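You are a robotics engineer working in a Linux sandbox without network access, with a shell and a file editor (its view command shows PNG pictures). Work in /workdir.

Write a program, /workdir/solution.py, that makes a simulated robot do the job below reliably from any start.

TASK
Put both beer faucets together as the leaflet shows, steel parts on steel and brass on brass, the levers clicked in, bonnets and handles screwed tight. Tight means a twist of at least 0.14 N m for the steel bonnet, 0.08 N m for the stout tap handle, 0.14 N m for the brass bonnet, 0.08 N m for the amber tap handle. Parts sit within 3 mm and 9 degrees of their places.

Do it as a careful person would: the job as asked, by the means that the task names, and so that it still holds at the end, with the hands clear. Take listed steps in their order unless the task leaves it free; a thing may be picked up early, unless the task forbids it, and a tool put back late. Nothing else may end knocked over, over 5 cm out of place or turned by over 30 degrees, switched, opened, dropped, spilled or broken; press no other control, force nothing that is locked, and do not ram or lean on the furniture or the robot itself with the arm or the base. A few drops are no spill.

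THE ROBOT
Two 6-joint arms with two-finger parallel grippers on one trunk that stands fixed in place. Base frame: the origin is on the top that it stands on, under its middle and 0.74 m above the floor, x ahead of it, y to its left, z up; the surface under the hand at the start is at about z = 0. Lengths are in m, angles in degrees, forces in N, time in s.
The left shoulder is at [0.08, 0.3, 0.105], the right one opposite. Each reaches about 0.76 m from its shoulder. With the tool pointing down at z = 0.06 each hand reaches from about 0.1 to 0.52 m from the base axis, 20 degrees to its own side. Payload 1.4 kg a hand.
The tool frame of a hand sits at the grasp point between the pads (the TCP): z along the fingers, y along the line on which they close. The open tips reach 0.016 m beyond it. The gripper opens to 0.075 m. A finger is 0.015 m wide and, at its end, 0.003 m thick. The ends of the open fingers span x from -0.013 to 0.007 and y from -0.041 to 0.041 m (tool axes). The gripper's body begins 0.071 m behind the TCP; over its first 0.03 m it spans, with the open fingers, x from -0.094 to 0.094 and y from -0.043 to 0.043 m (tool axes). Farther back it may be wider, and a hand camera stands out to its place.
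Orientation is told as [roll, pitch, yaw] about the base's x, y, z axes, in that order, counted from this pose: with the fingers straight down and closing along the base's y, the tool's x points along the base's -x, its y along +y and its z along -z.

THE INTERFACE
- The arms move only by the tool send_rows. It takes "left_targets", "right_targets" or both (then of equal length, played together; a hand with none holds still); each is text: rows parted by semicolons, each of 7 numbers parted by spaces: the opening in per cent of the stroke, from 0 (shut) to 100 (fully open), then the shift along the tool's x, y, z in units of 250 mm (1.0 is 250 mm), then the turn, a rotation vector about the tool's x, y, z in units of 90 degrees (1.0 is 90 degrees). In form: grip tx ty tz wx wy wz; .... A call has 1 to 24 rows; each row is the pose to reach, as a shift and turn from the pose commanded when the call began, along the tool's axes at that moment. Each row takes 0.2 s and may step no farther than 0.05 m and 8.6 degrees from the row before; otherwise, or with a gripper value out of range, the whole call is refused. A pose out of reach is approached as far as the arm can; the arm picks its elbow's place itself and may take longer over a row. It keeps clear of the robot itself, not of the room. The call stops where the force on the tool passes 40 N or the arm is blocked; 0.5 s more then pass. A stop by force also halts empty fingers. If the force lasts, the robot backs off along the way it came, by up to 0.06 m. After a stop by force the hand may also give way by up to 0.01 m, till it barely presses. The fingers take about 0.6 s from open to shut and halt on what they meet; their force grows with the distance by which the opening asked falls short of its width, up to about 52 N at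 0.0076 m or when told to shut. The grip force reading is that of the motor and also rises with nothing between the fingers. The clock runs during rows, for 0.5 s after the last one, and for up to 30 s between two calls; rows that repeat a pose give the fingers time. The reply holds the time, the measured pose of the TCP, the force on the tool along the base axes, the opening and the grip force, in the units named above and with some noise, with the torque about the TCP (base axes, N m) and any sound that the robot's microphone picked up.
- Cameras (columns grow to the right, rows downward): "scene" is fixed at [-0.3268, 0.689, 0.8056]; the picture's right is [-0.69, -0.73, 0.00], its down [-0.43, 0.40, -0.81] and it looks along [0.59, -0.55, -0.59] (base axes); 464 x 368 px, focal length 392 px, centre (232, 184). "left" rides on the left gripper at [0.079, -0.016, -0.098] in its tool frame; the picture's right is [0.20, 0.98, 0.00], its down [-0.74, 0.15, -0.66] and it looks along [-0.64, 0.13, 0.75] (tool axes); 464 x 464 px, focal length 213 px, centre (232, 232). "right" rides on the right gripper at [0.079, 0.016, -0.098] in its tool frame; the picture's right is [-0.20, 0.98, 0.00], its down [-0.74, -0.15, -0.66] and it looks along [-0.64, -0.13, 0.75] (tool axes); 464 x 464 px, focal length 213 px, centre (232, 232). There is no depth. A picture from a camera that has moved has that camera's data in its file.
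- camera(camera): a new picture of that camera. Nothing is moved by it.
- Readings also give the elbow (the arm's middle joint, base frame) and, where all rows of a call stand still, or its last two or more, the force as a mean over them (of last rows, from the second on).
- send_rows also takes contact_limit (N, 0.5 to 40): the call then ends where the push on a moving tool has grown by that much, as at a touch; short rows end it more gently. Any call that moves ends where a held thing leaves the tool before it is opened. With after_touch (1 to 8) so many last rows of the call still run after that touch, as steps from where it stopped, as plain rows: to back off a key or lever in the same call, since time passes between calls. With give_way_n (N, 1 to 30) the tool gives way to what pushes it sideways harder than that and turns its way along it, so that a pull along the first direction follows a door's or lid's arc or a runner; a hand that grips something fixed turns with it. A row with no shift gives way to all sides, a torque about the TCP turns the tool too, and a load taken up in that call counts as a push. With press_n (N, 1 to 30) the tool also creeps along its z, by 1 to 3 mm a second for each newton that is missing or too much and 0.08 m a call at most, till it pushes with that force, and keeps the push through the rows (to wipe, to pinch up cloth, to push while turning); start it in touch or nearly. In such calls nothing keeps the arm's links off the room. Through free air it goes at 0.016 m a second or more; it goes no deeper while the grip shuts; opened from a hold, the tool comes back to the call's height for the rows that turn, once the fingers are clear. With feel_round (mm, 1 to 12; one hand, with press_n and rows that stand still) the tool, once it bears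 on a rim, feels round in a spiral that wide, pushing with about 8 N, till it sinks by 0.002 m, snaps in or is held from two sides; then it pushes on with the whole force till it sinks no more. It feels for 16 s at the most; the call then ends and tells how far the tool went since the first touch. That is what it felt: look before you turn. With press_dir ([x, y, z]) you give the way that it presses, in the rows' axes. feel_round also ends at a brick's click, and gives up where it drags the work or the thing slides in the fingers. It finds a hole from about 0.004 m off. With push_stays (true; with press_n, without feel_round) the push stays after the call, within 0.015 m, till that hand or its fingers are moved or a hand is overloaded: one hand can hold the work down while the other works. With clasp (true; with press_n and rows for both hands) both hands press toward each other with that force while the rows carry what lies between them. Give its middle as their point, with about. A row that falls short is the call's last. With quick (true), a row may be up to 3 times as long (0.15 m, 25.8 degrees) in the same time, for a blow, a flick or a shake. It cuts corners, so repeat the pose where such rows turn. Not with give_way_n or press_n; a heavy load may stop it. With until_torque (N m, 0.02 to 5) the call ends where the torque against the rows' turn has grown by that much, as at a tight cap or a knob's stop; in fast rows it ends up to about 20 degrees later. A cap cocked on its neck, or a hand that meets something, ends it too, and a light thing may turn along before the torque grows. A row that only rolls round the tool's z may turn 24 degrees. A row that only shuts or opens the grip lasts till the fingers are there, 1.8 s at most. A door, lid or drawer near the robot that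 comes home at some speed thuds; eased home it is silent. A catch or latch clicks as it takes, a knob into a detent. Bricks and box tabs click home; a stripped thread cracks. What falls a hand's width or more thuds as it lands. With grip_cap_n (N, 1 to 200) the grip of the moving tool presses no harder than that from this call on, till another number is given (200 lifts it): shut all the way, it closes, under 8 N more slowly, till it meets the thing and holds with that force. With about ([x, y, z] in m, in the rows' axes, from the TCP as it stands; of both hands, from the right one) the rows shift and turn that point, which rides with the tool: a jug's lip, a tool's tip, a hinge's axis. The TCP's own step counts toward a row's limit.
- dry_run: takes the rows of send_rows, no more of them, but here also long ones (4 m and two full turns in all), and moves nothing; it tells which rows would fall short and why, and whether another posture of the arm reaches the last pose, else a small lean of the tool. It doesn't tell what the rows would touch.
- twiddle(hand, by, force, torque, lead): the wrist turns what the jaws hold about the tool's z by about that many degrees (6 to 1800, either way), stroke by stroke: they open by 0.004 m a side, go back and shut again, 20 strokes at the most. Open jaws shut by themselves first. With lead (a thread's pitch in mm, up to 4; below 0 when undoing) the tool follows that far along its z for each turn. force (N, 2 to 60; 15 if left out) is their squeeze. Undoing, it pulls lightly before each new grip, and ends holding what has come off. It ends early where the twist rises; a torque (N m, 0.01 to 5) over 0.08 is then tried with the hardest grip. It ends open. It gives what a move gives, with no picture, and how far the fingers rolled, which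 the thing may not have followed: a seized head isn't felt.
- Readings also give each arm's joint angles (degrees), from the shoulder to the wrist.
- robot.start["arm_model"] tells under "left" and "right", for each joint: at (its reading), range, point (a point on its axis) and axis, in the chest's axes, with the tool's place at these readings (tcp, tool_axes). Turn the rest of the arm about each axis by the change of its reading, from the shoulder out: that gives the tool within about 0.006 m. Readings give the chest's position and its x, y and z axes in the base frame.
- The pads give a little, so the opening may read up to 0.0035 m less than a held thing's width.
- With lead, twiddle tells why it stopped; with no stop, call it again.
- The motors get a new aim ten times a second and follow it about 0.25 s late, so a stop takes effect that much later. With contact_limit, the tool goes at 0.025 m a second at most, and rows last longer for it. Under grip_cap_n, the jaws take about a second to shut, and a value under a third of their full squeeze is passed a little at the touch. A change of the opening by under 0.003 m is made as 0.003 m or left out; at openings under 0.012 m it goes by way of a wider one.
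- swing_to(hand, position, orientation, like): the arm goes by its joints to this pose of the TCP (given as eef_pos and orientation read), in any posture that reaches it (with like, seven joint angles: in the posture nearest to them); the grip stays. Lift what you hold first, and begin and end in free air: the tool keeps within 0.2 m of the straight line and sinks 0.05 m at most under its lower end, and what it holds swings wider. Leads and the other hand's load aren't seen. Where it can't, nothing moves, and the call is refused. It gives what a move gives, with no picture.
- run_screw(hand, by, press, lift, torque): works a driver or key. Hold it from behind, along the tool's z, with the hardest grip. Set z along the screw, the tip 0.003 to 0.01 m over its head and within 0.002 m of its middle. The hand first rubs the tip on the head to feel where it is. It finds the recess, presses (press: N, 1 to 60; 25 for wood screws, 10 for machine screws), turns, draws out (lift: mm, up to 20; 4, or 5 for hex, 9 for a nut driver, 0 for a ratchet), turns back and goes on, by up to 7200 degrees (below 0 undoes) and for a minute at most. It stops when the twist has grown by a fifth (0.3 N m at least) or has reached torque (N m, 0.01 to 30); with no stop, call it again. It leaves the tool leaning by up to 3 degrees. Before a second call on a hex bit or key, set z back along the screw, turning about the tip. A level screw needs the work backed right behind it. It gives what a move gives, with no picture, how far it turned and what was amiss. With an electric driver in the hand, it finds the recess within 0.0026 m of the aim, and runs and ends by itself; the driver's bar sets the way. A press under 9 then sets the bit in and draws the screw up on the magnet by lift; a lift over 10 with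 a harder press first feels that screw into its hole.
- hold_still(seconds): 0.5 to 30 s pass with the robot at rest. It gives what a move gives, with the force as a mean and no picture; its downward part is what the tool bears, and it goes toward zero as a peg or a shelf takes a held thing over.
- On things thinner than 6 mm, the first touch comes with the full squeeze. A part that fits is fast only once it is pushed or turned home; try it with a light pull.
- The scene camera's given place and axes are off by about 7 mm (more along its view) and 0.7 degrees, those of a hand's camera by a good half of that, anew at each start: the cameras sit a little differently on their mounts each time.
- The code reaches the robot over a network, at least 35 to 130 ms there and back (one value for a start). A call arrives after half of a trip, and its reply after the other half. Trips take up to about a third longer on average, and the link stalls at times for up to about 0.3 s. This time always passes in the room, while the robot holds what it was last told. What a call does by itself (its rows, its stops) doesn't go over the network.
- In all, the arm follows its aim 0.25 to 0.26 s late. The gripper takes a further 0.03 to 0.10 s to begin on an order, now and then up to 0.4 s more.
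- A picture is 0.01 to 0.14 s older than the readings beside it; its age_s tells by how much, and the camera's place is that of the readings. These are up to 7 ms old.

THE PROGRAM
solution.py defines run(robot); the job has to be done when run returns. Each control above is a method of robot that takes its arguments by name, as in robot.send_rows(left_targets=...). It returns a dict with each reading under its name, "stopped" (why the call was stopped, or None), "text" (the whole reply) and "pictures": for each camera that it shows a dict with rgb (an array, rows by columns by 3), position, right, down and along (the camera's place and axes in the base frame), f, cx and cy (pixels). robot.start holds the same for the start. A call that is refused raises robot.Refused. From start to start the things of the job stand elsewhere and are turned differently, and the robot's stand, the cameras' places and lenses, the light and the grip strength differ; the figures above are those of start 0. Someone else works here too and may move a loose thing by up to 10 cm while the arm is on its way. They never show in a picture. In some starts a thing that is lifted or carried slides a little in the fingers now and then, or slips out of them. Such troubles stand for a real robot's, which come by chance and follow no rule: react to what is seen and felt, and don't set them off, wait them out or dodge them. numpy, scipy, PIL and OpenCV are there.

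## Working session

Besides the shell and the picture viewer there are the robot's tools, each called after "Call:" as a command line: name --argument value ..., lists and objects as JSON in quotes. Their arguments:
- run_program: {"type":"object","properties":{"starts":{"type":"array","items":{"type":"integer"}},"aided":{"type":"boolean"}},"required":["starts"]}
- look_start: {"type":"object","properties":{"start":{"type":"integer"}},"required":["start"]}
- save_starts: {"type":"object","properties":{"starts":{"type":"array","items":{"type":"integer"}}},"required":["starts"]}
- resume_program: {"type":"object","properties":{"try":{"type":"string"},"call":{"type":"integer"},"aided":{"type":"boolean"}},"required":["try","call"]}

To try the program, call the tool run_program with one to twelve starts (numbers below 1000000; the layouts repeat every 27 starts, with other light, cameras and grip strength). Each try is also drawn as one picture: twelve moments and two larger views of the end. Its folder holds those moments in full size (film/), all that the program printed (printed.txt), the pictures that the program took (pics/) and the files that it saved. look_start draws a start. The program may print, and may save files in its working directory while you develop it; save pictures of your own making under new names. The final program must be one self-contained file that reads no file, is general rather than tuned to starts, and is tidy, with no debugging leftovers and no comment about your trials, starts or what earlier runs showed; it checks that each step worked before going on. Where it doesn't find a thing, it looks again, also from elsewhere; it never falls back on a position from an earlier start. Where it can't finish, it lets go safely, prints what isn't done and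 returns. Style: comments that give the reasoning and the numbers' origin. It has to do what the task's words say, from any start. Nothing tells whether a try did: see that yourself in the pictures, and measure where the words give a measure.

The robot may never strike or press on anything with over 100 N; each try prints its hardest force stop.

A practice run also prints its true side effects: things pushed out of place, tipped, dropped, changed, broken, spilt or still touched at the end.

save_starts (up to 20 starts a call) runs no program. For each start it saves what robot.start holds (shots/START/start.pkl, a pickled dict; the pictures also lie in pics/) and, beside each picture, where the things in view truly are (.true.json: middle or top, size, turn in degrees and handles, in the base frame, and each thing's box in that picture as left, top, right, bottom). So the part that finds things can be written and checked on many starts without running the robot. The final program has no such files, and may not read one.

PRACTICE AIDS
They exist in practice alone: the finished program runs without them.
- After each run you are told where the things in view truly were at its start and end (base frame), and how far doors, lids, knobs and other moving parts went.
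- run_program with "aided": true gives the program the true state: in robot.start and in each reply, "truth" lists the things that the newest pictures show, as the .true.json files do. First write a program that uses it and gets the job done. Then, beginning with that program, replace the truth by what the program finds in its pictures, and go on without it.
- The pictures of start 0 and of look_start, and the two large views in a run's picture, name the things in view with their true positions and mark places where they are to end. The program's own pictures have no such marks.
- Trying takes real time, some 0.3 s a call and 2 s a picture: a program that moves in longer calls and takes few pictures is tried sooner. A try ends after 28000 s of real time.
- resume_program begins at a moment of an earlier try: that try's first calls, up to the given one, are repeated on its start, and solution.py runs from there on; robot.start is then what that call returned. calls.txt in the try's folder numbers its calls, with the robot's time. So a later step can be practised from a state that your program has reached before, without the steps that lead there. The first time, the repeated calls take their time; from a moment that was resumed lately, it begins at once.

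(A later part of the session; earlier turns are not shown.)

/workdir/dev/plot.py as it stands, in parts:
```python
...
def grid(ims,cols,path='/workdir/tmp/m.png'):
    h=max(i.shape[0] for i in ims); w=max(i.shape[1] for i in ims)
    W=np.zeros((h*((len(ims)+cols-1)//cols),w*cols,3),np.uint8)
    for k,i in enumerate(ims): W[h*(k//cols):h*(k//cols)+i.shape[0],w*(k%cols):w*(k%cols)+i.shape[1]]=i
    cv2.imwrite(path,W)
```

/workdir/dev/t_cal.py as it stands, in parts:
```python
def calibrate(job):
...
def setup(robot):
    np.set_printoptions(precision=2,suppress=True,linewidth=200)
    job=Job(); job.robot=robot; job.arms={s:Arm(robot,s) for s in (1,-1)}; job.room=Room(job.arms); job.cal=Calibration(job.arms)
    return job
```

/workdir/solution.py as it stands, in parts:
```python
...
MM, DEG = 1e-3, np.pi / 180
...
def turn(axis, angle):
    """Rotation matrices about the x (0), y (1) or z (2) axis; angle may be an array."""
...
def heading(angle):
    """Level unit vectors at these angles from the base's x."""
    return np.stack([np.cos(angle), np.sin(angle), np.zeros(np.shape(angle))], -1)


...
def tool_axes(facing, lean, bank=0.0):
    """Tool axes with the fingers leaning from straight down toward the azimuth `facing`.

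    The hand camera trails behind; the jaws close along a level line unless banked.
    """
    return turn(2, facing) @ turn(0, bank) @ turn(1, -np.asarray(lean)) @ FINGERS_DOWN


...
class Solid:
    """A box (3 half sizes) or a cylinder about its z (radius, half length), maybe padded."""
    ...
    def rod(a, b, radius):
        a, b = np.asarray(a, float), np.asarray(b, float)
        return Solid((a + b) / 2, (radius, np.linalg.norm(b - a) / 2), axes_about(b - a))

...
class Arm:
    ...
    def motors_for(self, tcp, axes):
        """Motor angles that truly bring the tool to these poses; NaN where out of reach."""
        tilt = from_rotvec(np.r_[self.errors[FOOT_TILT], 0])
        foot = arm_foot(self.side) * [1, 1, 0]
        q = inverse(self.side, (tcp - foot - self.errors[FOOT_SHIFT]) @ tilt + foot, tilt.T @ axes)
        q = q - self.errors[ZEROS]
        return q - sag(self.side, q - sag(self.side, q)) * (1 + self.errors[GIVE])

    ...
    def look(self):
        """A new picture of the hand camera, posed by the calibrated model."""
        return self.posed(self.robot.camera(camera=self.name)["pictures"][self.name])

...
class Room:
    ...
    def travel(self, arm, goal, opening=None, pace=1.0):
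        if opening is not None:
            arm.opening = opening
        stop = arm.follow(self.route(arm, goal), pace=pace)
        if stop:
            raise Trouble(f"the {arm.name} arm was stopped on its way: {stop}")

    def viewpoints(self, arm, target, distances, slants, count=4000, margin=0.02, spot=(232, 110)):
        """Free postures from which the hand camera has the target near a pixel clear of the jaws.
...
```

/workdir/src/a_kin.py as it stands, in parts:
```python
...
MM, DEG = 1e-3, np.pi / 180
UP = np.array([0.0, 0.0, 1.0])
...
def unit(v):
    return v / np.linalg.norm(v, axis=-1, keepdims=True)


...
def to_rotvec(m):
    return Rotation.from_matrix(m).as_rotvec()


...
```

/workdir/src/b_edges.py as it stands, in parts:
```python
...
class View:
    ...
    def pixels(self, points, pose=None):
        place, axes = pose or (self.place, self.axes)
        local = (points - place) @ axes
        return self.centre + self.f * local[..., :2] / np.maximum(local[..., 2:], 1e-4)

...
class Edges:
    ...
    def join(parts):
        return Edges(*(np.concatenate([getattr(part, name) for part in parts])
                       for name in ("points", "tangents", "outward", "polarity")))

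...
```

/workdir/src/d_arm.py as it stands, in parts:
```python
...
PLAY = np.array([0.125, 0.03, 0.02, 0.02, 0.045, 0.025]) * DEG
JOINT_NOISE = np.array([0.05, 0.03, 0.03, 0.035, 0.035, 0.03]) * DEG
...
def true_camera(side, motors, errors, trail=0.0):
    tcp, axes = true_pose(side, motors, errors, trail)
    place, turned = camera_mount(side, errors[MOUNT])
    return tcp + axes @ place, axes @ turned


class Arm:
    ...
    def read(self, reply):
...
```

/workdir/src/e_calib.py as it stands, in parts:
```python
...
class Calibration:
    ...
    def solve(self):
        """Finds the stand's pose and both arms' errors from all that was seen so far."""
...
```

View /workdir/tmp/m.png

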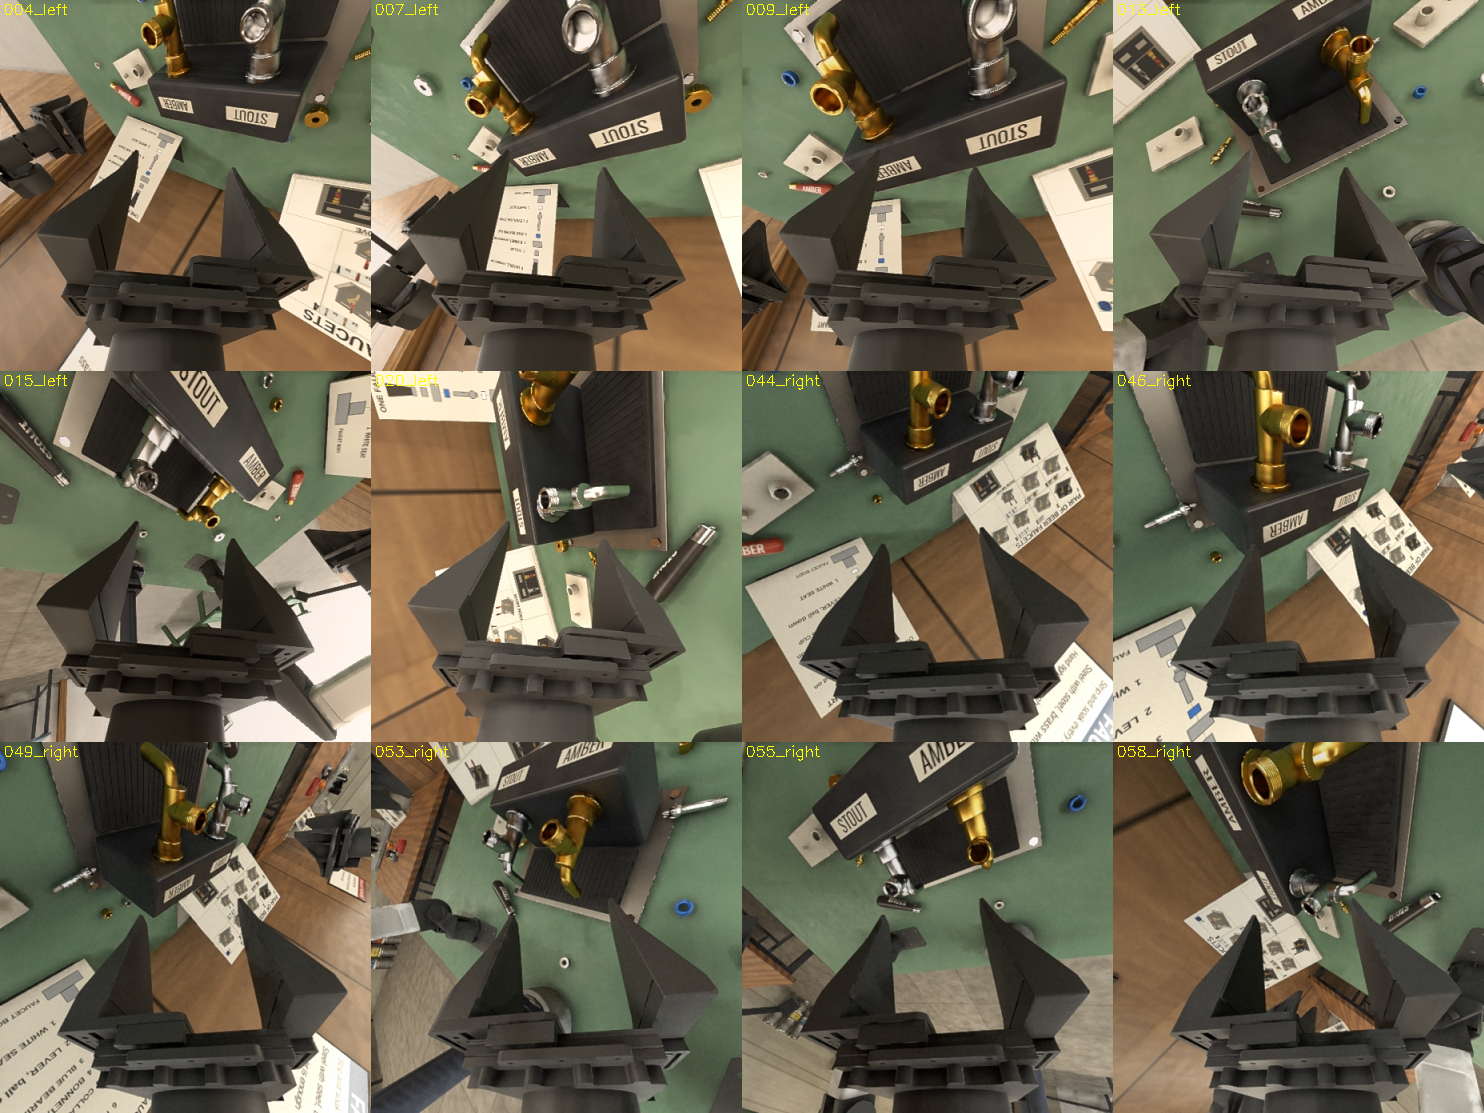

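```bash
cd /workdir; mkdir -p ck; cat > dev/h.py <<'E'

# ---------------- dev harness (not part of the final program) ----------------
import pickle,os,time,sys
np.set_printoptions(precision=2,suppress=True,linewidth=200)
class Proxy:
    def __init__(s,robot):
        s.r=robot; s.start=robot.start; s.Refused=robot.Refused; s.n=0; s.truth={}; s.last=robot.start; s.log=[]; s.note(robot.start)
    def note(s,rep):
        if 'time' in rep: s.last=rep
        s.seen=rep.get('truth') or []
        if isinstance(s.seen,dict): s.seen=s.seen.get('things',[])
        for t in s.seen:
            L=s.truth.setdefault(t['name'],[]); two=t['name'] in('lever seat','bearing cup','drying board')
            if not two: L[:]=[t]; continue
            d=[np.linalg.norm(np.array(o['centre'])-t['centre']) for o in L]
            if d and min(d)<0.01: L[int(np.argmin(d))]=t
            else: L.append(t)
    def __getattr__(s,name):
        f=getattr(s.r,name)
        def call(**k):
            s.n+=1; rep=f(**k); s.note(rep); return rep
        return call
class P_(pickle.Pickler):
    def persistent_id(s,o):
        if isinstance(o,Proxy): return 'robot'
        if isinstance(o,type) and globals().get(o.__name__) is o and o.__name__!='Rotation': return o.__name__
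        return None
def dump(o,path):
    with open(path,'wb') as f: P_(f).dump(o)
def load(path,robot=None):
    class U(pickle.Unpickler):
        def persistent_load(s,k): return robot if k=='robot' else globals()[k]
    with open(path,'rb') as f: return U(f).load()
def startno(): return os.path.basename(os.getcwd()).split('start')[-1]
def checkpoint(job,name):
    r=job.robot; dump((job,r.n,r.truth),f'/workdir/ck/{name}_{startno()}.pkl'); print('CK',name,os.path.basename(os.getcwd()),'call',r.n,'t',r.last['time'])
def restore(robot,name):
    r=Proxy(robot); job,r.n,r.truth=load(f'/workdir/ck/{name}_{startno()}.pkl',r); return job
def snap(view,name): cv2.imwrite(name+'.png',view.rgb[...,::-1].astype(np.uint8))
E
cat > dev/mk.sh <<'E'
#!/bin/bash
cd /workdir; cat src/*.py dev/h.py "$@" > solution.py
E
chmod +x dev/mk.sh
cat > dev/t2.py <<'E'
def truth_solids(job,skip=()):
    for name,L in job.robot.truth.items():
        for k,t in enumerate(L):
            c=np.array(t['centre']); s=np.array(t['size']); key=f'{name}{k}'
            job.room.solids.pop(key,None)
            if key in skip: continue
            if t['tilt']>45:
                d=heading(t['yaw']*DEG)*s[2]/2; job.room.solids[key]=[Solid.rod(c-d,c+d,s[0]/2)]
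            else: job.room.solids[key]=[Solid(c,s/2,turn(2,t['yaw']*DEG))]
def run(robot):
    job=setup(Proxy(robot)); calibrate(job); job.views=[]
    truth_solids(job); job.room.solids.pop('cards'); checkpoint(job,'cal')
    shots=[]
    for name,L in list(job.robot.truth.items()):
        for k,t in enumerate(list(L)):
            if name in('leaflet','faucet parts card') or (k>0 and name!='drying board'): continue
            c=np.array(t['centre']); arm=job.arms[1 if c[1]>0 else -1]; used=[]
            big=max(t['size'])
            for sl in [(0,20),(30,45),(50,65),(60,80)]:
                m,e,s=job.room.viewpoints(arm,c,(0.045+big*0.35,0.08+big*0.35),np.array(sl)*DEG,count=30000,margin=0.008,spot=(232,70))
                if not len(m): print('none',name,sl); continue
                j=np.argmin(np.linalg.norm(e-c,axis=1)+0.005*abs(m-arm.motors).max(1))
                try: job.room.travel(arm,m[j])
                except Trouble as ex: print(ex); continue
                v=arm.look(); shots.append((name,k,t,v))
            job.room.travel(arm,arm.motors_for(np.array([0.28,0.36*arm.side,0.2]),tool_axes(0.2*arm.side,30*DEG)))
    dump(shots,'shots.pkl'); print(len(shots))
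E
dev/mk.sh dev/t_cal.py dev/t2.py
```

```text
(no output)
```

Call:
run_program --starts '[0,1]' --aided true

```text
start 0: the program crashed; ended at 179 s after 94 calls; force stops 0; side effects: none; picture: runs/010_start0/film.png
truly, at the start (base frame, m): bearing cup middle [0.45, 0.145, 0.006], turned -171.0 degrees; lever seat middle [0.326, -0.376, 0.005], turned -149.0 degrees; steel lever middle [0.339, -0.099, 0.009], turned -74.0 degrees; steel bonnet middle [0.179, -0.209, 0.009], turned 149.0 degrees; stout tap handle middle [0.168, 0.202, 0.012], turned -19.0 degrees; brass lever middle [0.295, 0.218, 0.007], turned -65.0 degrees; brass bonnet middle [0.394, 0.18, 0.009], turned -73.0 degrees; amber tap handle middle [0.402, -0.305, 0.011], turned -30.0 degrees; drying board middle [0.36, 0.305, 0.014], turned -90.0 degrees; drying board middle [0.338, -0.228, 0.014], turned -76.0 degrees; faucet parts card middle [0.581, -0.264, 0.142], turned -99.0 degrees; leaflet middle [0.597, 0.41, 0.133], turned -77.0 degrees
truly, at the end (base frame, m): lever seat middle [0.099, -0.003, 0.005], turned -157.0 degrees; lever seat middle [0.326, -0.376, 0.005], turned -149.0 degrees; bearing cup middle [0.218, -0.126, 0.006], turned -71.0 degrees; steel bonnet middle [0.179, -0.209, 0.009], turned 149.0 degrees; stout tap handle middle [0.168, 0.202, 0.012], turned -19.0 degrees; brass lever middle [0.295, 0.218, 0.007], turned -65.0 degrees; brass bonnet middle [0.394, 0.18, 0.009], turned -73.0 degrees; amber tap handle middle [0.402, -0.305, 0.011], turned -30.0 degrees; drying board middle [0.338, -0.228, 0.014], turned -76.0 degrees; drying board middle [0.36, 0.305, 0.014], turned -90.0 degrees; faucet parts card middle [0.581,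 -0.264, 0.142], turned -99.0 degrees
left 12 13 cost 207/84
right 12 12 cost 425/156
stand [281.51  49.5   -0.3 ]
[-2.07  0.71 -3.35  0.16  0.13 -0.05  0.29  0.34  0.43 -2.69  0.75 -2.93 -0.02 -3.69  0.65 -0.01 -1.17]
[ 0.2  -2.4   2.35  0.33  0.24  0.   -0.09 -0.   -0.12 -1.14  1.24 -0.82  0.02  3.65  0.    0.1  -0.49]
CK cal 010_start0 call 60 t 116.7
none bearing cup (0, 20)
none lever seat (0, 20)
none steel lever (0, 20)
none steel bonnet (0, 20)
the right arm was stopped on its way: right hand out of reach, approached as far as the arm can
the left arm was stopped on its way: left hand out of reach, approached as far as the arm can
the left arm was stopped on its way: left hand out of reach, approached as far as the arm can
the left arm was stopped on its way: left hand out of reach, approached as far as the arm can
Traceback (most recent call last):
  File "solution.py", line 1021, in run
    job.room.travel(arm,arm.motors_for(np.array([0.28,0.36*arm.side,0.2]),tool_axes(0.2*arm.side,30*DEG)))
    ~~~~~~~~~~~~~~~^^^^^^^^^^^^^^^^^^^^^^^^^^^^^^^^^^^^^^^^^^^^^^^^^^^^^^^^^^^^^^^^^^^^^^^^^^^^^^^^^^^^^^^
  File "solution.py", line 741, in travel
    raise Trouble(f"the {arm.name} arm was stopped on its way: {stop}")
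<run_path>.Trouble: the left arm was stopped on its way: left hand out of reach, approached as far as the arm can

start 1: the program ran to its end; ended at 279 s after 143 calls; force stops 0; side effects: none; picture: runs/010_start1/film.png
truly, at the start (base frame, m): lever seat middle [0.424, 0.169, 0.005], turned 100.0 degrees; steel collar middle [0.44, 0.054, 0.007], turned 103.0 degrees; lever seat middle [0.482, -0.186, 0.005], turned 127.0 degrees; bearing cup middle [0.5, -0.296, 0.006], turned 45.0 degrees; steel bonnet middle [0.133, -0.151, 0.009], turned 83.0 degrees; stout tap handle middle [0.147, 0.002, 0.013], turned 138.0 degrees; brass lever middle [0.217, 0.132, 0.007], turned 0.0 degrees; brass bonnet middle [0.28, 0.133, 0.009], turned 102.0 degrees; amber tap handle middle [0.332, -0.225, 0.011], turned -107.0 degrees; drying board middle [0.36, -0.305, 0.014], turned -90.0 degrees; drying board middle [0.36, 0.205, 0.014], turned -90.0 degrees; leaflet middle [0.597, 0.315, 0.133], turned -78.0 degrees; faucet parts card middle [0.614, -0.28, 0.142], turned -89.0 degrees
truly, at the end (base frame, m): lever seat middle [0.482, -0.186, 0.005], turned 127.0 degrees; bearing cup middle [0.5, -0.296, 0.006], turned 45.0 degrees; brass collar middle [0.433, -0.039, 0.007], turned 86.0 degrees; steel lever middle [0.423, 0.018, 0.007], turned -154.0 degrees; steel bonnet middle [0.133, -0.151, 0.009], turned 83.0 degrees; stout tap handle middle [0.147, 0.002, 0.013], turned 138.0 degrees; brass lever middle [0.217, 0.132, 0.007], turned 0.0 degrees; brass bonnet middle [0.28, 0.133, 0.009], turned 102.0 degrees; amber tap handle middle [0.332, -0.225, 0.011], turned -107.0 degrees; drying board middle [0.36, -0.305, 0.014], turned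 -90.0 degrees; drying board middle [0.36, 0.205, 0.014], turned -90.0 degrees; leaflet middle [0.597, 0.315, 0.133], turned -78.0 degrees; faucet parts card middle [0.614, -0.28, 0.142], turned -89.0 degrees
left 12 12 cost 179/84
right 12 12 cost 522/156
stand [275.69 -46.01   0.18]
[ 4.13 -2.51 -1.4  -0.15 -0.7   0.31 -0.45  0.71 -0.99  0.98 -0.26 -2.74  0.01  1.06 -2.68  0.05 -0.75]
[ 3.21  3.36 -0.41  0.08 -0.03  0.38 -0.28  0.   -0.49 -0.04 -1.87  2.17 -0.01 -1.05 -0.39 -0.33 -0.29]
CK cal 010_start1 call 53 t 101.6
none lever seat (0, 20)
none steel collar (0, 20)
none bearing cup (0, 20)
none bearing cup (30, 45)
none steel bonnet (0, 20)
none stout tap handle (0, 20)
none brass lever (0, 20)
none brass bonnet (0, 20)
none steel lever (0, 20)
none brass collar (0, 20)
38
```

```bash
cd /workdir; tail -12 runs/010_start0/calls.txt | cut -c1-420; cat > dev/lib.py <<'E'
import glob
_src=''.join(open(f).read() for f in sorted(glob.glob('/workdir/src/*.py')))+open('/workdir/dev/h.py').read()
exec(compile(_src,'src','exec'))
class Job: pass
E
python3 - <<'E'
exec(open('/workdir/dev/lib.py').read())
from dev.plot import grid
S=load('runs/010_start1/shots.pkl')
ims=[]
for name,k,t,v in S:
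    c=np.array(t['centre']); p=v.pixels(c); d=np.linalg.norm(v.place-c)
    ray=unit(c-v.place); right=unit(np.cross(ray,UP)); down=np.cross(ray,right)
    half=max(t['size'])*0.62+0.004; n=240
    g=np.linspace(-half,half,n); P=c+g[None,:,None]*right+g[:,None,None]*down
    im=cv2.remap(v.rgb,v.pixels(P).astype(np.float32),None,cv2.INTER_CUBIC).clip(0,255).astype(np.uint8)[...,::-1].copy()
    cv2.putText(im,'%s d%.0f s%.0f'%(name[:12],d*1e3,np.degrees(np.arccos(-ray[2]))),(2,12),0,0.42,(0,255,255)); ims.append(im)
grid(ims,7)
E
```

```text
83 155.7 s camera
84 157.0 s send_rows
85 157.2 s camera
86 159.7 s send_rows
87 161.9 s send_rows
88 167.6 s send_rows
89 169.4 s send_rows
90 171.2 s send_rows
91 175.3 s send_rows
92 175.4 s camera
93 177.3 s send_rows
94 178.9 s send_rows
```

View /workdir/tmp/m.png

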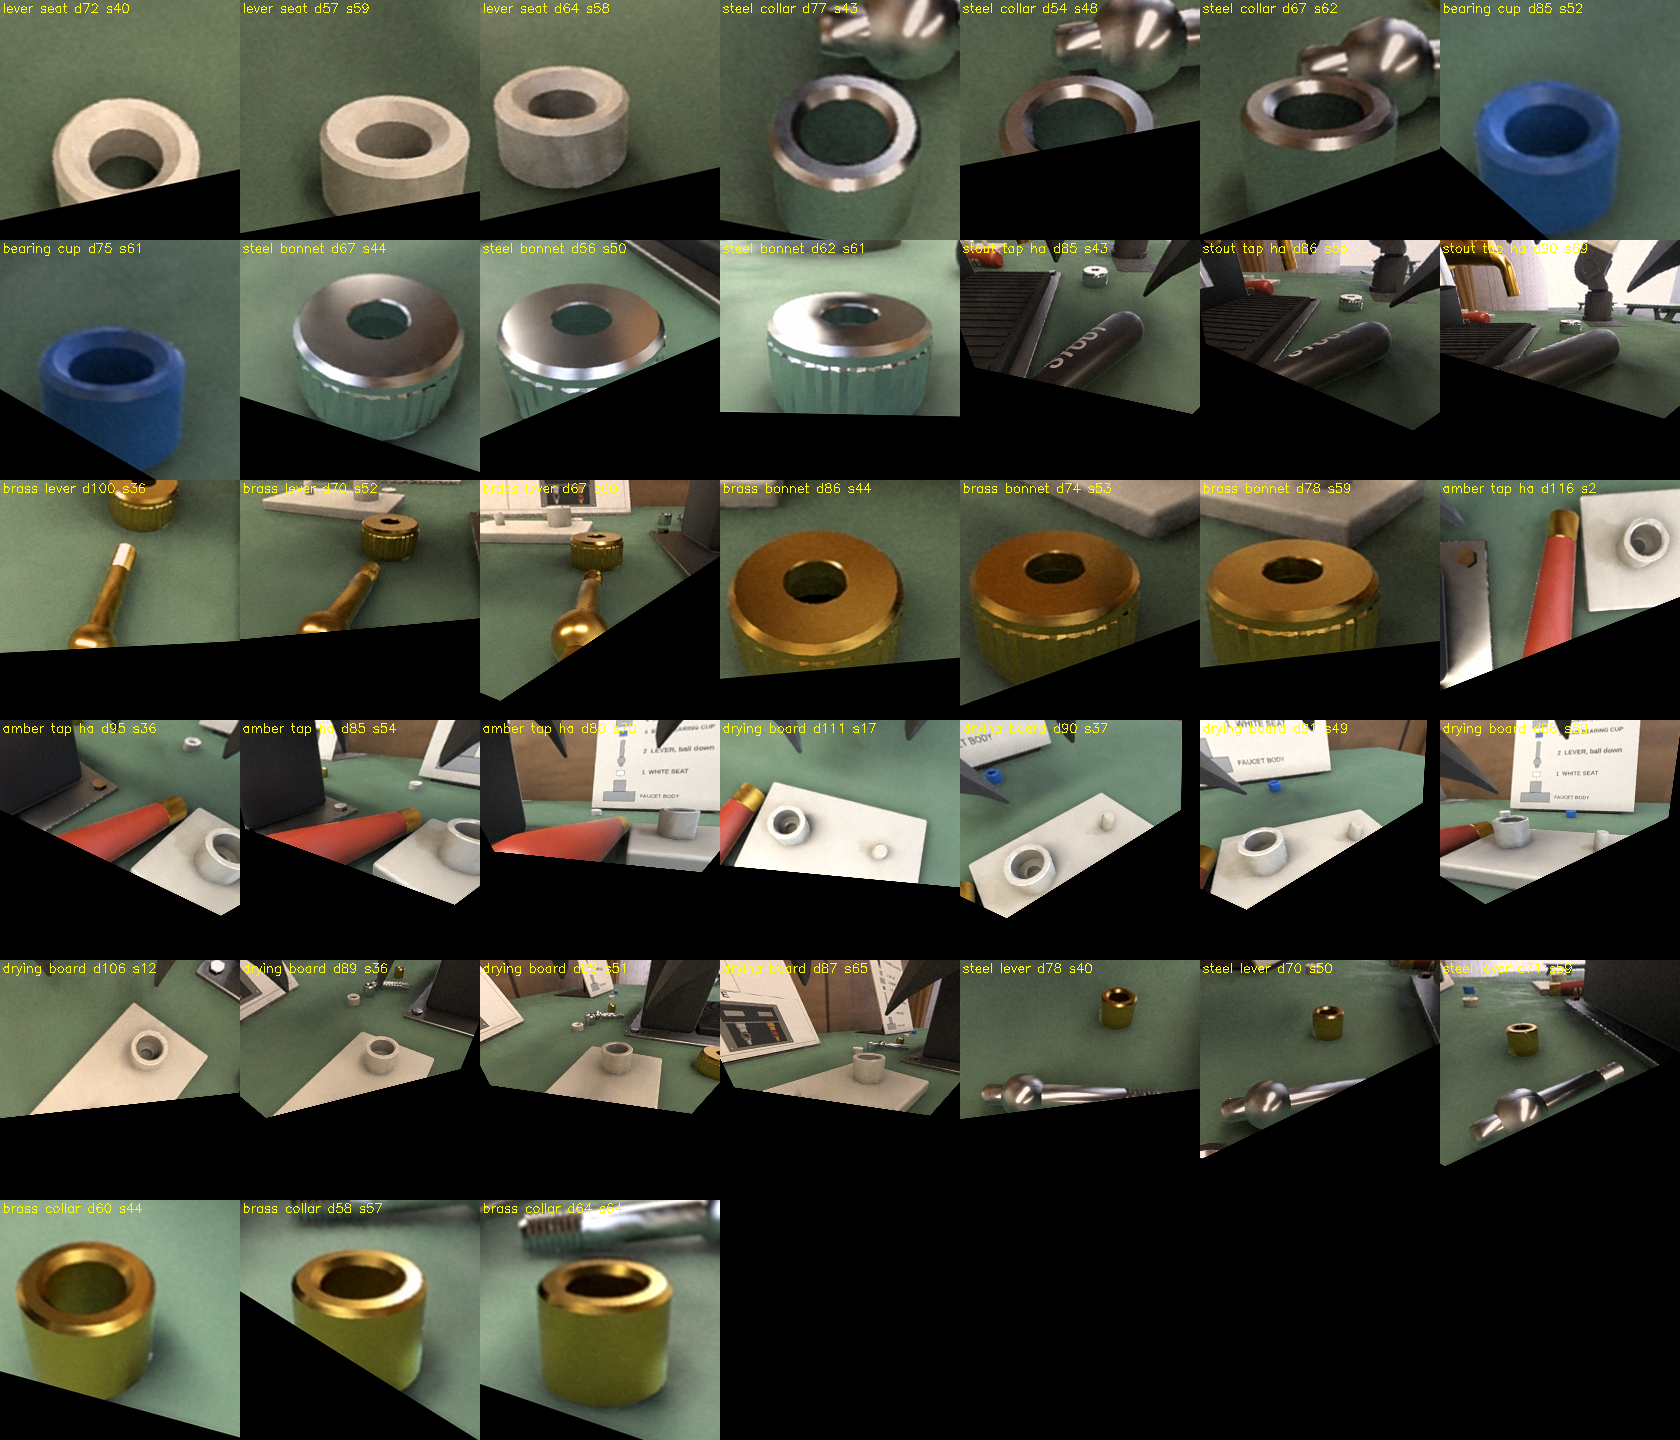

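```bash
cd /workdir; cat dev/kba.py dev/errfit.py; sed -n 1,70p dev/sfm.py; ls -la runs/005_start1/*.pkl
```

```text
import sys; sys.path.insert(0,'/workdir/dev')
from errfit import *
def axes(side,q):
    p,R,(sh,el,w,w6)=fk(side,q,True); s=SG[side]; B=Rz(-s*np.radians(q[0])); P=B@Ry(np.radians(q[1]+q[2]+q[3]))
    return p,R,np.array([[0,0,-s],B[:,1],B[:,1],B[:,1],-s*P[:,0],-s*R[:,2]]),np.array([[.06,.3*s,0],sh,el,w,w6,w6])
def kba(d,feat,fsd,noise=0.05,iters=25,extra=0.02):
    log,q,sg,t,R,S,cnt=load(d); obs,P,_,_,X,_,_=pickle.load(open(d+'/ba.pkl','rb')); sides=[e['side'] for e in log]; m=len(log)
    Fe=np.array([feat(s,x,g,e) for s,x,g,e in zip(sides,q,sg,log)]); nf=Fe.shape[2]; na=6+nf
    pi=obs[:,0].astype(int); ci=obs[:,1].astype(int); uv=obs[:,2:]+.5
    x=np.einsum('nji,nj->ni',R[ci],X[pi]-t[ci]); e=np.linalg.norm(F*x[:,:2]/x[:,2:]+C-uv,axis=1); k=(e<1.2)&(x[:,2]>0.04); k&=np.bincount(pi[k],minlength=len(X))[pi]>=3
    pi,ci,uv=pi[k],ci[k],uv[k]; n=len(X)
    N=2*na+6*m; th=np.zeros(N); sd=np.r_[np.tile(np.r_[[4]*3,[1]*3,fsd],2),np.tile([noise]*6,m)]
    for it in range(iters):
        D=np.zeros((m,6,N))
        for i in range(m):
            a=na*int(sides[i]=='right'); y=th[a:a+na]; o=2*na+6*i
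            p,Rt,ax,pt=axes(sides[i],q[i]+Fe[i]@y[6:]+th[o:o+6]); mp,mR=mount(sides[i])
            t[i]=p+Rt@(mp+y[:3]*1e-3); R[i]=Rt@Rot.from_rotvec(np.radians(y[3:6])).as_matrix()@mR
            J=np.r_[np.cross(ax,t[i]-pt).T,ax.T]*np.pi/180
            D[i,:3,a:a+3]=Rt*1e-3; D[i,3:,a+3:a+6]=Rt*np.pi/180; D[i,:,a+6:a+na]=J@Fe[i]; D[i,:,o:o+6]=J
        D=sp.csr_matrix(D.reshape(6*m,N)); sig=max(0.5,30*0.7**it)
        x=np.einsum('nji,nj->ni',R[ci],X[pi]-t[ci]); z=np.maximum(x[:,2],0.02); u=x[:,:2]/z[:,None]
        r=F*u+C-uv; e=np.linalg.norm(r,axis=1); w=(x[:,2]>0.03)/(1+(e/sig)**2)/0.25**2
        Jx=np.zeros((len(z),2,3)); Jx[:,0,0]=Jx[:,1,1]=F/z; Jx[:,:,2]=-F*u/z[:,None]
        JX=Jx@R[ci].transpose(0,2,1); Jc=np.concatenate([-JX,JX@skew(X[pi]-t[ci])],2)
        sw=np.sqrt(w)[:,None,None]; rows=np.arange(2*len(z)).reshape(-1,2,1)
        mk=lambda J,cols,N: sp.csr_matrix(((J*sw).ravel(),(np.broadcast_to(rows,J.shape).ravel(),np.broadcast_to(cols,J.shape).ravel())),shape=(2*len(z),N))
        A=mk(Jc,(ci*6)[:,None,None]+np.arange(6),6*m); B=mk(JX,(pi*3)[:,None,None]+np.arange(3),3*n); rr=(r*sw[:,:,0]).ravel()
        V=np.zeros((n,3,3)); np.add.at(V,pi,(JX*sw).transpose(0,2,1)@(JX*sw)); V+=np.eye(3)*(1/0.3**2)
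        Vi=sp.bsr_matrix((np.linalg.inv(V),np.arange(n),np.arange(n+1))).tocsr(); W=A.T@B
        S=D.T@(D.T@(A.T@A-W@Vi@W.T).toarray()).T+np.diag(1/sd**2); g=D.T@(-A.T@rr+W@(Vi@(B.T@rr)))-th/sd**2
        dth=np.linalg.solve(S,g); X+=(Vi@(-B.T@rr-W.T@(D@dth))).reshape(-1,3); th+=dth
    cov=np.sqrt(np.diag(np.linalg.inv(S))); res=th[2*na:].reshape(m,6); ok=cnt>30
    print(d,'median err %.3f'%np.median(e),'res rms',res[ok].std(0),'post sd',np.median(cov[2*na:].reshape(m,6)[ok],0))
    for a in (0,1):
        for k in range(0,na,6): print('  ',th[a*na:(a+1)*na][k:k+6],'+-',cov[a*na:(a+1)*na][k:k+6])
    return dict(t=t,R=R,X=X,res=res,q=q,sg=sg,ok=ok,th=th,log=log,na=na,used=np.unique(pi))
def feat(s,q,sg,e): return np.c_[np.eye(6),np.diag(grav(s,q)),np.diag(sg)]
if __name__=='__main__':
    np.set_printoptions(precision=3)
    for d in sys.argv[1:]:
        o=kba(d,feat,[3]*6+[1]*6+[.2]*6); pickle.dump(o,open(d+'/kba.pkl','wb'))
import sys; sys.path.insert(0,'/workdir/dev')
from sfm import *
from scipy.optimize import least_squares
np.set_printoptions(precision=2,suppress=True,linewidth=170)
def mount(side):
    s=SG[side]; M=np.array([[0.203*s,0.9792,0],[-0.7385,0.153*s,-0.6567],[-0.643,0.1332*s,0.7541]]).T; u,_,v=np.linalg.svd(M)
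    return np.array([0.0786,-0.0163*s,-0.098]),u@v
def grav(side,q):
    p,R,(sh,el,w,w6)=fk(side,q,True); s=SG[side]; B=Rz(-s*np.radians(q[0])); P=B@Ry(np.radians(q[1]+q[2]+q[3]))
    cs=[(sh+el)/2,(el+w)/2,(w+w6)/2,w6+R@[0,0,0.06]]; ms=[1.4,1.0,0.45,0.9]
    ax=[B[:,1],B[:,1],B[:,1],-s*P[:,0]]; pts=[sh,el,w,w6]
    t=[sum(np.cross(c-pts[j],[0,0,-9.81*m])@ax[j] for c,m in zip(cs[j:],ms[j:])) for j in range(4)]
    return np.array([0,*t,-s*R[:,2]@np.cross(R@[0.02,0,0],[0,0,-5])])
def load(d):
    log=pickle.load(open(d+'/log.pkl','rb')); obs,P,t,R,X,cnt,S=pickle.load(open(d+'/ba.pkl','rb'))
    m=len(P); S=S[:6*m,:6*m]-np.diag(np.tile([1/0.02**2]*3+[1/0.1**2]*3,m))*0.99
    q=[];sg=[];prev={}
    for e,(cp,cR) in zip(log,P):
        mp,mR=mount(e['side']); Rt=cR@mR.T; qq=ik(e['side'],cp-Rt@mp,Rt); q.append(qq)
        sg.append(np.clip((qq-prev.get(e['side'],qq))/2,-1,1)); prev[e['side']]=qq
    return log,np.array(q),np.array(sg),t,R,S,cnt
if __name__=='__main__':
  for d in sys.argv[1:]:
    log,q,sg,t,R,S,cnt=load(d); m=len(log); sides=[e['side'] for e in log]
    G=np.array([grav(s,x) for s,x in zip(sides,q)])
    Cv=np.linalg.inv(S+np.eye(6*m)*1e-3)+np.diag(np.tile([0.0003**2]*3+[0.001**2]*3,m)); Wh=np.linalg.cholesky(np.linalg.inv(Cv)).T
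    sd=np.array([np.sqrt(np.trace(np.linalg.inv(S[6*i:6*i+6,6*i:6*i+6]+np.eye(6))[:3,:3])) for i in range(m)]); good=sd<0.001
    for name,use in [('off',(1,0,0,0)),('off+grav',(1,1,0,0)),('off+grav+back',(1,1,1,0)),('+base',(1,1,1,1))]:
        def raw(x):
            out=[]; Rs=Rot.from_rotvec(x[3:6]*0.01).as_matrix()
            for i in range(m):
                y=x[7:].reshape(2,5,6)[int(sides[i]=='right')]
                p,Rt=fk(sides[i],q[i]+y[1]+use[1]*y[2]*G[i]+use[2]*y[3]*sg[i]); mp,mR=mount(sides[i])
                cp=p+Rt@(mp+y[0,:3]*1e-3); cR=Rt@Rot.from_rotvec(np.radians(y[0,3:])).as_matrix()@mR
                if use[3]:
                    B=Rot.from_rotvec(np.radians(y[4,3:])).as_matrix(); b=np.array([.06,.3*SG[sides[i]],0]); cp=B@(cp-b)+b+y[4,:3]*1e-3; cR=B@cR
                out.append(np.r_[(1+x[6]*0.01)*Rs@cp+x[:3]*1e-3-t[i],Rot.from_matrix(Rs@cR@R[i].T).as_rotvec()])
            return np.array(out)
        r=least_squares(lambda x:np.r_[Wh@raw(x).ravel(),x/10],np.zeros(67),loss='soft_l1',max_nfev=10)
        e=raw(r.x)[good]; print(d,name,good.sum(),'rms mm',1.48*np.median(abs(e[:,:3]),0)*1e3,'deg',np.degrees(1.48*np.median(abs(e[:,3:]),0)),'cost',r.cost)
        if sum(use)>=3: print(r.x[:7]); print(r.x[7:].reshape(2,5,6).transpose(1,0,2).reshape(5,12))
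import sys; sys.path.insert(0,'/workdir/dev')
from kin import *
import pickle,cv2,scipy.sparse as sp, scipy.sparse.linalg as sla
F,C=212.9,232.0
def campose(p): 
    M=np.c_[p['right'],p['down'],p['along']]; u,_,v=np.linalg.svd(M); return np.array(p['position'],float),u@v
def skew(v):
    z=np.zeros(len(v)); return np.stack([np.stack([z,-v[:,2],v[:,1]],1),np.stack([v[:,2],z,-v[:,0]],1),np.stack([-v[:,1],v[:,0],z],1)],1)
def tracks(log):
    masks={}
    for side in('left','right'):
        g=np.array([cv2.cvtColor(e['pic']['rgb'],cv2.COLOR_RGB2GRAY) for e in log if e['side']==side]).astype(float)
        m=(np.percentile(g,85,axis=0)<95).astype(np.uint8); m[:170]=0
        masks[side]=255-255*cv2.dilate(m,np.ones((11,11)))
    sift=cv2.SIFT_create(contrastThreshold=0.02,enable_precise_upscale=True); K=[];D=[]
    for e in log:
        g=cv2.cvtColor(e['pic']['rgb'],cv2.COLOR_RGB2GRAY)
        k,d=sift.detectAndCompute(g,masks[e['side']]); K.append(np.array([x.pt for x in k])); D.append(d)
    P=[campose(e['pic']) for e in log]; bf=cv2.BFMatcher()
    par={}
    def find(a):
        while par.setdefault(a,a)!=a: par[a]=par[par[a]]; a=par[a]
        return a
    for i in range(len(log)):
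        for j in range(i):
            if P[i][1][:,2]@P[j][1][:,2]<0.6: continue
            ms=[a for a,b in bf.knnMatch(D[i],D[j],2) if a.distance<0.7*b.distance]
            if len(ms)<15: continue
            a=(K[i][[m.queryIdx for m in ms]]-C+.5)/F; b=(K[j][[m.trainIdx for m in ms]]-C+.5)/F
            E,inl=cv2.findEssentialMat(a,b,np.eye(3),cv2.RANSAC,0.999,0.7/F)
            if inl is None or inl.sum()<12: continue
            for m,ok in zip(ms,inl.ravel()):
                if ok: par[find((i,m.queryIdx))]=find((j,m.trainIdx))
    T={}
    for a in list(par): T.setdefault(find(a),[]).append(a)
    T=[t for t in T.values() if len(t)>=3 and len({a[0] for a in t})==len(t)]
    obs=np.array([(k,i,*K[i][n]) for k,t in enumerate(T) for i,n in t])
    return obs,P
def ba(obs,P,iters=30):
    pi=obs[:,0].astype(int); ci=obs[:,1].astype(int); uv=obs[:,2:]+.5
    t=np.array([p[0] for p in P]); R=np.array([p[1] for p in P]); t0=t.copy(); Rs0=R.copy(); n=pi.max()+1; m=len(P)
    d=np.einsum('nij,nj->ni',R[ci],np.c_[(uv-C)/F,np.ones(len(uv))]); d/=np.linalg.norm(d,axis=1)[:,None]
    A=np.zeros((n,3,3)); b=np.zeros((n,3)); Q=np.eye(3)-d[:,:,None]*d[:,None]
    np.add.at(A,pi,Q+1e-4*np.eye(3)); np.add.at(b,pi,np.einsum('nij,nj->ni',Q,t[ci])+1e-4*(t[ci]+0.6*d)); X=np.linalg.solve(A,b[...,None])[...,0]
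    intr=np.array([F,C,C,0.])
    for it in range(iters):
        sig=max(0.5,12*0.75**it)
        x=np.einsum('nji,nj->ni',R[ci],X[pi]-t[ci]); z=np.maximum(x[:,2],0.02); u=x[:,:2]/z[:,None]; r2=(u**2).sum(1)
        r=intr[0]*u*(1+intr[3]*r2[:,None])+intr[1:3]-uv; e=np.linalg.norm(r,axis=1); w=(x[:,2]>0.03)/(1+(e/sig)**2)**2/0.3**2
        Jx=np.zeros((len(z),2,3)); Jx[:,0,0]=Jx[:,1,1]=F/z; Jx[:,:,2]=-F*u/z[:,None]
        JX=Jx@R[ci].transpose(0,2,1); Jc=np.concatenate([-JX,JX@skew(X[pi]-t[ci])],2)
        Ji=np.zeros((len(z),2,4)); Ji[:,:,0]=u; Ji[:,0,1]=Ji[:,1,2]=1; Ji[:,:,3]=F*u*r2[:,None]
        sw=np.sqrt(w)[:,None,None]; rows=np.arange(2*len(z)).reshape(-1,2,1)
        mk=lambda J,cols,N: sp.csr_matrix(((J*sw).ravel(),(np.broadcast_to(rows,J.shape).ravel(),np.broadcast_to(cols,J.shape).ravel())),shape=(2*len(z),N))
        A=mk(Jc,(ci*6)[:,None,None]+np.arange(6),6*m+4)+mk(Ji,6*m+np.arange(4),6*m+4); B=mk(JX,(pi*3)[:,None,None]+np.arange(3),3*n); rr=(r*sw[:,:,0]).ravel()
        V=np.zeros((n,3,3)); np.add.at(V,pi,(JX*sw).transpose(0,2,1)@(JX*sw)); V+=np.eye(3)*(1/0.3**2)
        Vi=sp.bsr_matrix((np.linalg.inv(V),np.arange(n),np.arange(n+1))).tocsr(); W=A.T@B
        pr=np.r_[np.tile([1/0.02**2]*3+[1/0.1**2]*3,m),[1e6]*3+[1e10] if it<15 else [1e-2]*4]
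        dev=np.r_[np.c_[t-t0,Rot.from_matrix(R@Rs0.transpose(0,2,1)).as_rotvec()].ravel(),np.zeros(4)]
        S=(A.T@A-W@Vi@W.T).toarray()+np.diag(pr); g=-A.T@rr+W@(Vi@(B.T@rr))-pr*dev
        dc=np.linalg.solve(S,g); dX=Vi@(-B.T@rr-W.T@dc)
        X+=dX.reshape(-1,3); intr+=dc[-4:]; dc=dc[:-4].reshape(-1,6); t+=dc[:,:3]; R=Rot.from_rotvec(dc[:,3:]).as_matrix()@R
    cnt=np.bincount(ci[e<1],minlength=m)
    print('median err',np.median(e),'inl',(e<1).mean(),'intr',intr,'min/med obs',cnt.min(),np.median(cnt))
    return t,R,X,cnt,S
if __name__=='__main__':
    for d in sys.argv[1:]:
        log=pickle.load(open(d+'/log.pkl','rb'))
        obs,P=tracks(log); t,R,X,cnt,S=ba(obs,P)
        pickle.dump((obs,P,t,R,X,cnt,S),open(d+'/ba.pkl','wb'))
-rw-r--r-- 1 agent agent  4604794 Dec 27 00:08 runs/005_start1/ba.pkl
-rw-r--r-- 1 agent agent 78446310 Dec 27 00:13 runs/005_start1/kba.pkl
-rw-r--r-- 1 agent agent 78347411 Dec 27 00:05 runs/005_start1/log.pkl
```

```bash
cd /workdir; cat > dev/kba2.py <<'E'
# general kinematic bundle adjustment with numerically differentiated parameters
exec(open('/workdir/dev/lib.py').read())
import scipy.sparse as sp
def skew(v):
    z=np.zeros(len(v)); return np.stack([np.stack([z,-v[:,2],v[:,1]],1),np.stack([v[:,2],z,-v[:,0]],1),np.stack([-v[:,1],v[:,0],z],1)],1)
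def cam(side,q,tr,y,noise):
    global UPPER_ARM,FOREARM,WRIST
    keep=UPPER_ARM,FOREARM,WRIST
    UPPER_ARM+=y[23]; FOREARM+=y[24]; WRIST+=y[25]
    r=true_camera(side,q,y[:23],tr*(1+y[26:32])+noise)
    UPPER_ARM,FOREARM,WRIST=keep
    return r
U=np.r_[[MM]*3,[DEG]*9,[MM]*3,[DEG]*2,[1]*6,[MM]*3,[1]*6]
def kba(d,sd1,iters=6):
    o=pickle.load(open(d+'/kba.pkl','rb')); obs=pickle.load(open(d+'/ba.pkl','rb'))[0]
    X=o['X'].copy(); t=o['t'].copy(); R=o['R'].copy(); log=o['log']; m=len(log); F=log[0]['pic']['f']; C=232
    q=np.radians(o['q']); tr=-PLAY*np.sign(o['sg'])*np.minimum(1,abs(o['sg'])*2); sides=np.array([1 if e['side']=='left' else -1 for e in log])
    pi=obs[:,0].astype(int); ci=obs[:,1].astype(int); uv=obs[:,2:]+.5
    x=np.einsum('nji,nj->ni',R[ci],X[pi]-t[ci]); e=np.linalg.norm(F*x[:,:2]/x[:,2:]+C-uv,axis=1); k=(e<1.0)&(x[:,2]>0.04); k&=np.bincount(pi[k],minlength=len(X))[pi]>=3
    pi,ci,uv=pi[k],ci[k],uv[k]; n=len(X); na=len(U); N=2*na+6*m; th=np.zeros(N); sd=np.r_[sd1*U,sd1*U,np.tile(JOINT_NOISE,m)]+1e-9
    def poses(th):
        T=np.zeros((m,3)); RR=np.zeros((m,3,3))
        for a,s in enumerate((1,-1)):
            i=sides==s; T[i],RR[i]=cam(s,q[i],tr[i],th[a*na:(a+1)*na],th[2*na:].reshape(m,6)[i])
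        return T,RR
    def tw(a,b): return np.c_[b[0]-a[0],to_rotvec(b[1]@a[1].transpose(0,2,1))]
    def jac(th):
        p0=poses(th); D=np.zeros((m,6,N))
        for j in range(2*na): e=np.zeros(N); e[j]=1e-6; D[:,:,j]=tw(p0,poses(th+e))/1e-6
        for j in range(6):
            e=np.zeros(N); e[2*na+j::6]=1e-6; D[np.arange(m),:,2*na+j+6*np.arange(m)]=tw(p0,poses(th+e))/1e-6
        return p0,D.reshape(6*m,N)
    for it in range(3):
        p0,D=jac(th); w=np.tile([1/.0005]*3+[1/.001]*3,m); A=D*w[:,None]
        th+=np.linalg.solve(A.T@A+np.diag(sd**-2),A.T@(w*tw(p0,(t,R)).ravel())-th/sd**2)
    for it in range(iters):
        (t,R),D=jac(th); D=sp.csr_matrix(D); sig=max(0.5,2*0.6**it)
        x=np.einsum('nji,nj->ni',R[ci],X[pi]-t[ci]); z=np.maximum(x[:,2],0.02); u=x[:,:2]/z[:,None]
        r=F*u+C-uv; e=np.linalg.norm(r,axis=1); w=(x[:,2]>0.03)/(1+(e/sig)**2)/0.25**2
        Jx=np.zeros((len(z),2,3)); Jx[:,0,0]=Jx[:,1,1]=F/z; Jx[:,:,2]=-F*u/z[:,None]
        JX=Jx@R[ci].transpose(0,2,1); Jc=np.concatenate([-JX,JX@skew(X[pi]-t[ci])],2)
        sw=np.sqrt(w)[:,None,None]; rows=np.arange(2*len(z)).reshape(-1,2,1)
        mk=lambda J,cols,N: sp.csr_matrix(((J*sw).ravel(),(np.broadcast_to(rows,J.shape).ravel(),np.broadcast_to(cols,J.shape).ravel())),shape=(2*len(z),N))
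        A=mk(Jc,(ci*6)[:,None,None]+np.arange(6),6*m); B=mk(JX,(pi*3)[:,None,None]+np.arange(3),3*n); rr=(r*sw[:,:,0]).ravel()
        V=np.zeros((n,3,3)); np.add.at(V,pi,(JX*sw).transpose(0,2,1)@(JX*sw)); V+=np.eye(3)*(1/0.3**2)
        Vi=sp.bsr_matrix((np.linalg.inv(V),np.arange(n),np.arange(n+1))).tocsr(); W=A.T@B
        S=D.T@(D.T@(A.T@A-W@Vi@W.T).toarray()).T+np.diag(1/sd**2); g=D.T@(-A.T@rr+W@(Vi@(B.T@rr)))-th/sd**2
        dth=np.linalg.solve(S,g); X+=(Vi@(-B.T@rr-W.T@(D@dth))).reshape(-1,3); th+=dth
    cov=np.sqrt(np.diag(np.linalg.inv(S))); res=th[2*na:].reshape(m,6)
    print(d,'median err %.3f'%np.median(e),'res rms',res[o['ok']].std(0)/DEG*100,'chi',(th**2/sd**2).sum().round())
    for a in (0,1): print('  ',th[a*na:(a+1)*na][sd1>0]/U[sd1>0])
    print(' sd',cov[:na][sd1>0]/U[sd1>0])
    t,R=poses(th); return dict(t=t,R=R,X=X,th=th,q=q,tr=tr,sides=sides,used=np.unique(pi),res=res)
if __name__=='__main__':
    np.set_printoptions(linewidth=250)
    for d in sys.argv[1:]:
        kba(d,np.r_[[4]*3,[.5]*3,[2]*6,[0]*5,[0,.5,.5,.5,.5,0],[0]*3,[0]*6])
        o=kba(d,np.r_[[4]*3,[.5]*3,[2]*6,[3]*3,[1,1],[0,.5,.5,.5,.5,0],[1]*3,[0]*6])
E
for s in 1 2 6; do python3 dev/kba2.py runs/005_start$s; done
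```

```text
runs/005_start1 median err 0.211 res rms [4.75 2.2  1.91 3.79 3.72 1.84] chi 518.0
   [ 3.81 -3.08 -1.61 -0.12 -0.68  0.26 -0.59  0.59 -1.25  1.16 -0.24 -2.82 -0.23  0.15 -0.06  0.02]
   [ 2.86  2.24 -0.6   0.01 -0.    0.09 -0.24  0.04 -0.35 -0.13 -1.91  2.41 -0.09  0.18 -0.    0.02]
 sd [0.19 1.04 0.18 0.02 0.02 0.47 0.06 0.04 0.17 0.05 0.02 0.47 0.09 0.29 0.09 0.07]
runs/005_start1 median err 0.209 res rms [4.86 2.17 1.86 3.7  3.6  1.78] chi 503.0
   [ 3.58 -2.9  -1.82 -0.1  -0.67  0.26 -0.38  0.57 -1.15  1.08 -0.24 -2.8   0.08  1.33  0.4  -0.28  0.06 -0.12  0.12  0.12  0.08 -0.34 -0.41  0.96]
   [ 2.84  2.21 -1.01  0.02 -0.05  0.09 -0.15 -0.11 -0.43 -0.01 -1.93  2.41 -0.08 -1.31 -0.4  -0.24 -0.06  0.02  0.19  0.09 -0.06 -0.65  0.06  0.84]
 sd [0.33 1.04 0.26 0.02 0.02 0.47 0.28 0.06 0.17 0.05 0.02 0.47 2.49 2.2  2.56 0.28 0.53 0.1  0.29 0.1  0.08 0.58 0.56 0.38]
runs/005_start2 median err 0.209 res rms [4.33 1.9  1.89 3.27 2.61 1.95] chi 457.0
   [ 3.11  2.12 -2.11  0.22  0.01 -0.15  0.05  0.06  0.36 -0.08  0.9   1.1  -0.02 -0.33  0.18 -0.11]
   [ 0.43 -1.88  3.03  0.02 -0.    0.15  0.    0.81 -0.06  0.42 -2.05  1.36 -0.06 -0.01  0.18  0.12]
 sd [0.16 1.03 0.2  0.02 0.03 0.47 0.77 0.05 0.18 0.05 0.02 0.47 0.09 0.3  0.09 0.09]
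runs/005_start2 median err 0.207 res rms [4.35 1.91 1.88 3.19 2.63 1.93] chi 457.0
   [ 3.13  2.13 -2.28  0.22  0.01 -0.15  0.05  0.03  0.38 -0.07  0.9   1.1  -0.   -0.   -0.    0.    0.    0.02 -0.35  0.25 -0.15  0.04  0.08  0.51]
   [ 0.3  -1.93  2.74  0.01 -0.02  0.15  0.    0.64  0.09  0.43 -2.04  1.35  0.    0.   -0.   -0.    0.    0.12 -0.09  0.37  0.08 -0.94  0.38  0.4 ]
 sd [0.37 1.04 0.29 0.02 0.03 0.47 0.77 0.07 0.18 0.05 0.02 0.47 2.93 2.93 2.94 0.69 0.85 0.11 0.3  0.1  0.09 0.69 0.68 0.4 ]
runs/005_start6 median err 0.205 res rms [3.92 1.98 2.02 3.63 2.78 1.68] chi 440.0
   [ 2.38  0.24 -1.74 -0.12  0.13 -0.    1.2  -0.38 -0.04 -2.32  0.34 -0.24 -0.19 -0.01 -0.21 -0.07]
   [ 6.05  4.5  -8.97  0.18 -0.31  0.03 -2.48 -0.45 -0.1   2.09 -2.15  2.4  -0.09 -0.13  0.32  0.04]
 sd [0.17 1.03 0.18 0.02 0.02 0.47 0.09 0.05 0.17 0.05 0.02 0.47 0.09 0.28 0.09 0.07]
runs/005_start6 median err 0.205 res rms [3.96 2.02 2.   3.55 2.74 1.64] chi 441.0
   [ 1.97  0.35 -2.01 -0.11  0.14 -0.01  1.87 -0.42  0.01 -2.34  0.34 -0.23 -0.83  3.81  1.85 -1.48  0.78 -0.11 -0.02 -0.12 -0.06 -0.91 -0.8   0.27]
   [ 6.19  4.53 -9.18  0.19 -0.35  0.03 -1.98 -0.62 -0.09  2.16 -2.16  2.39  0.83 -3.82 -1.84 -0.62 -0.75  0.05 -0.08  0.39 -0.03 -0.44  0.61  0.43]
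 sd [0.35 1.02 0.27 0.02 0.02 0.47 0.39 0.07 0.17 0.05 0.02 0.47 2.61 2.46 2.83 0.42 0.64 0.1  0.28 0.1  0.07 0.66 0.64 0.38]
```

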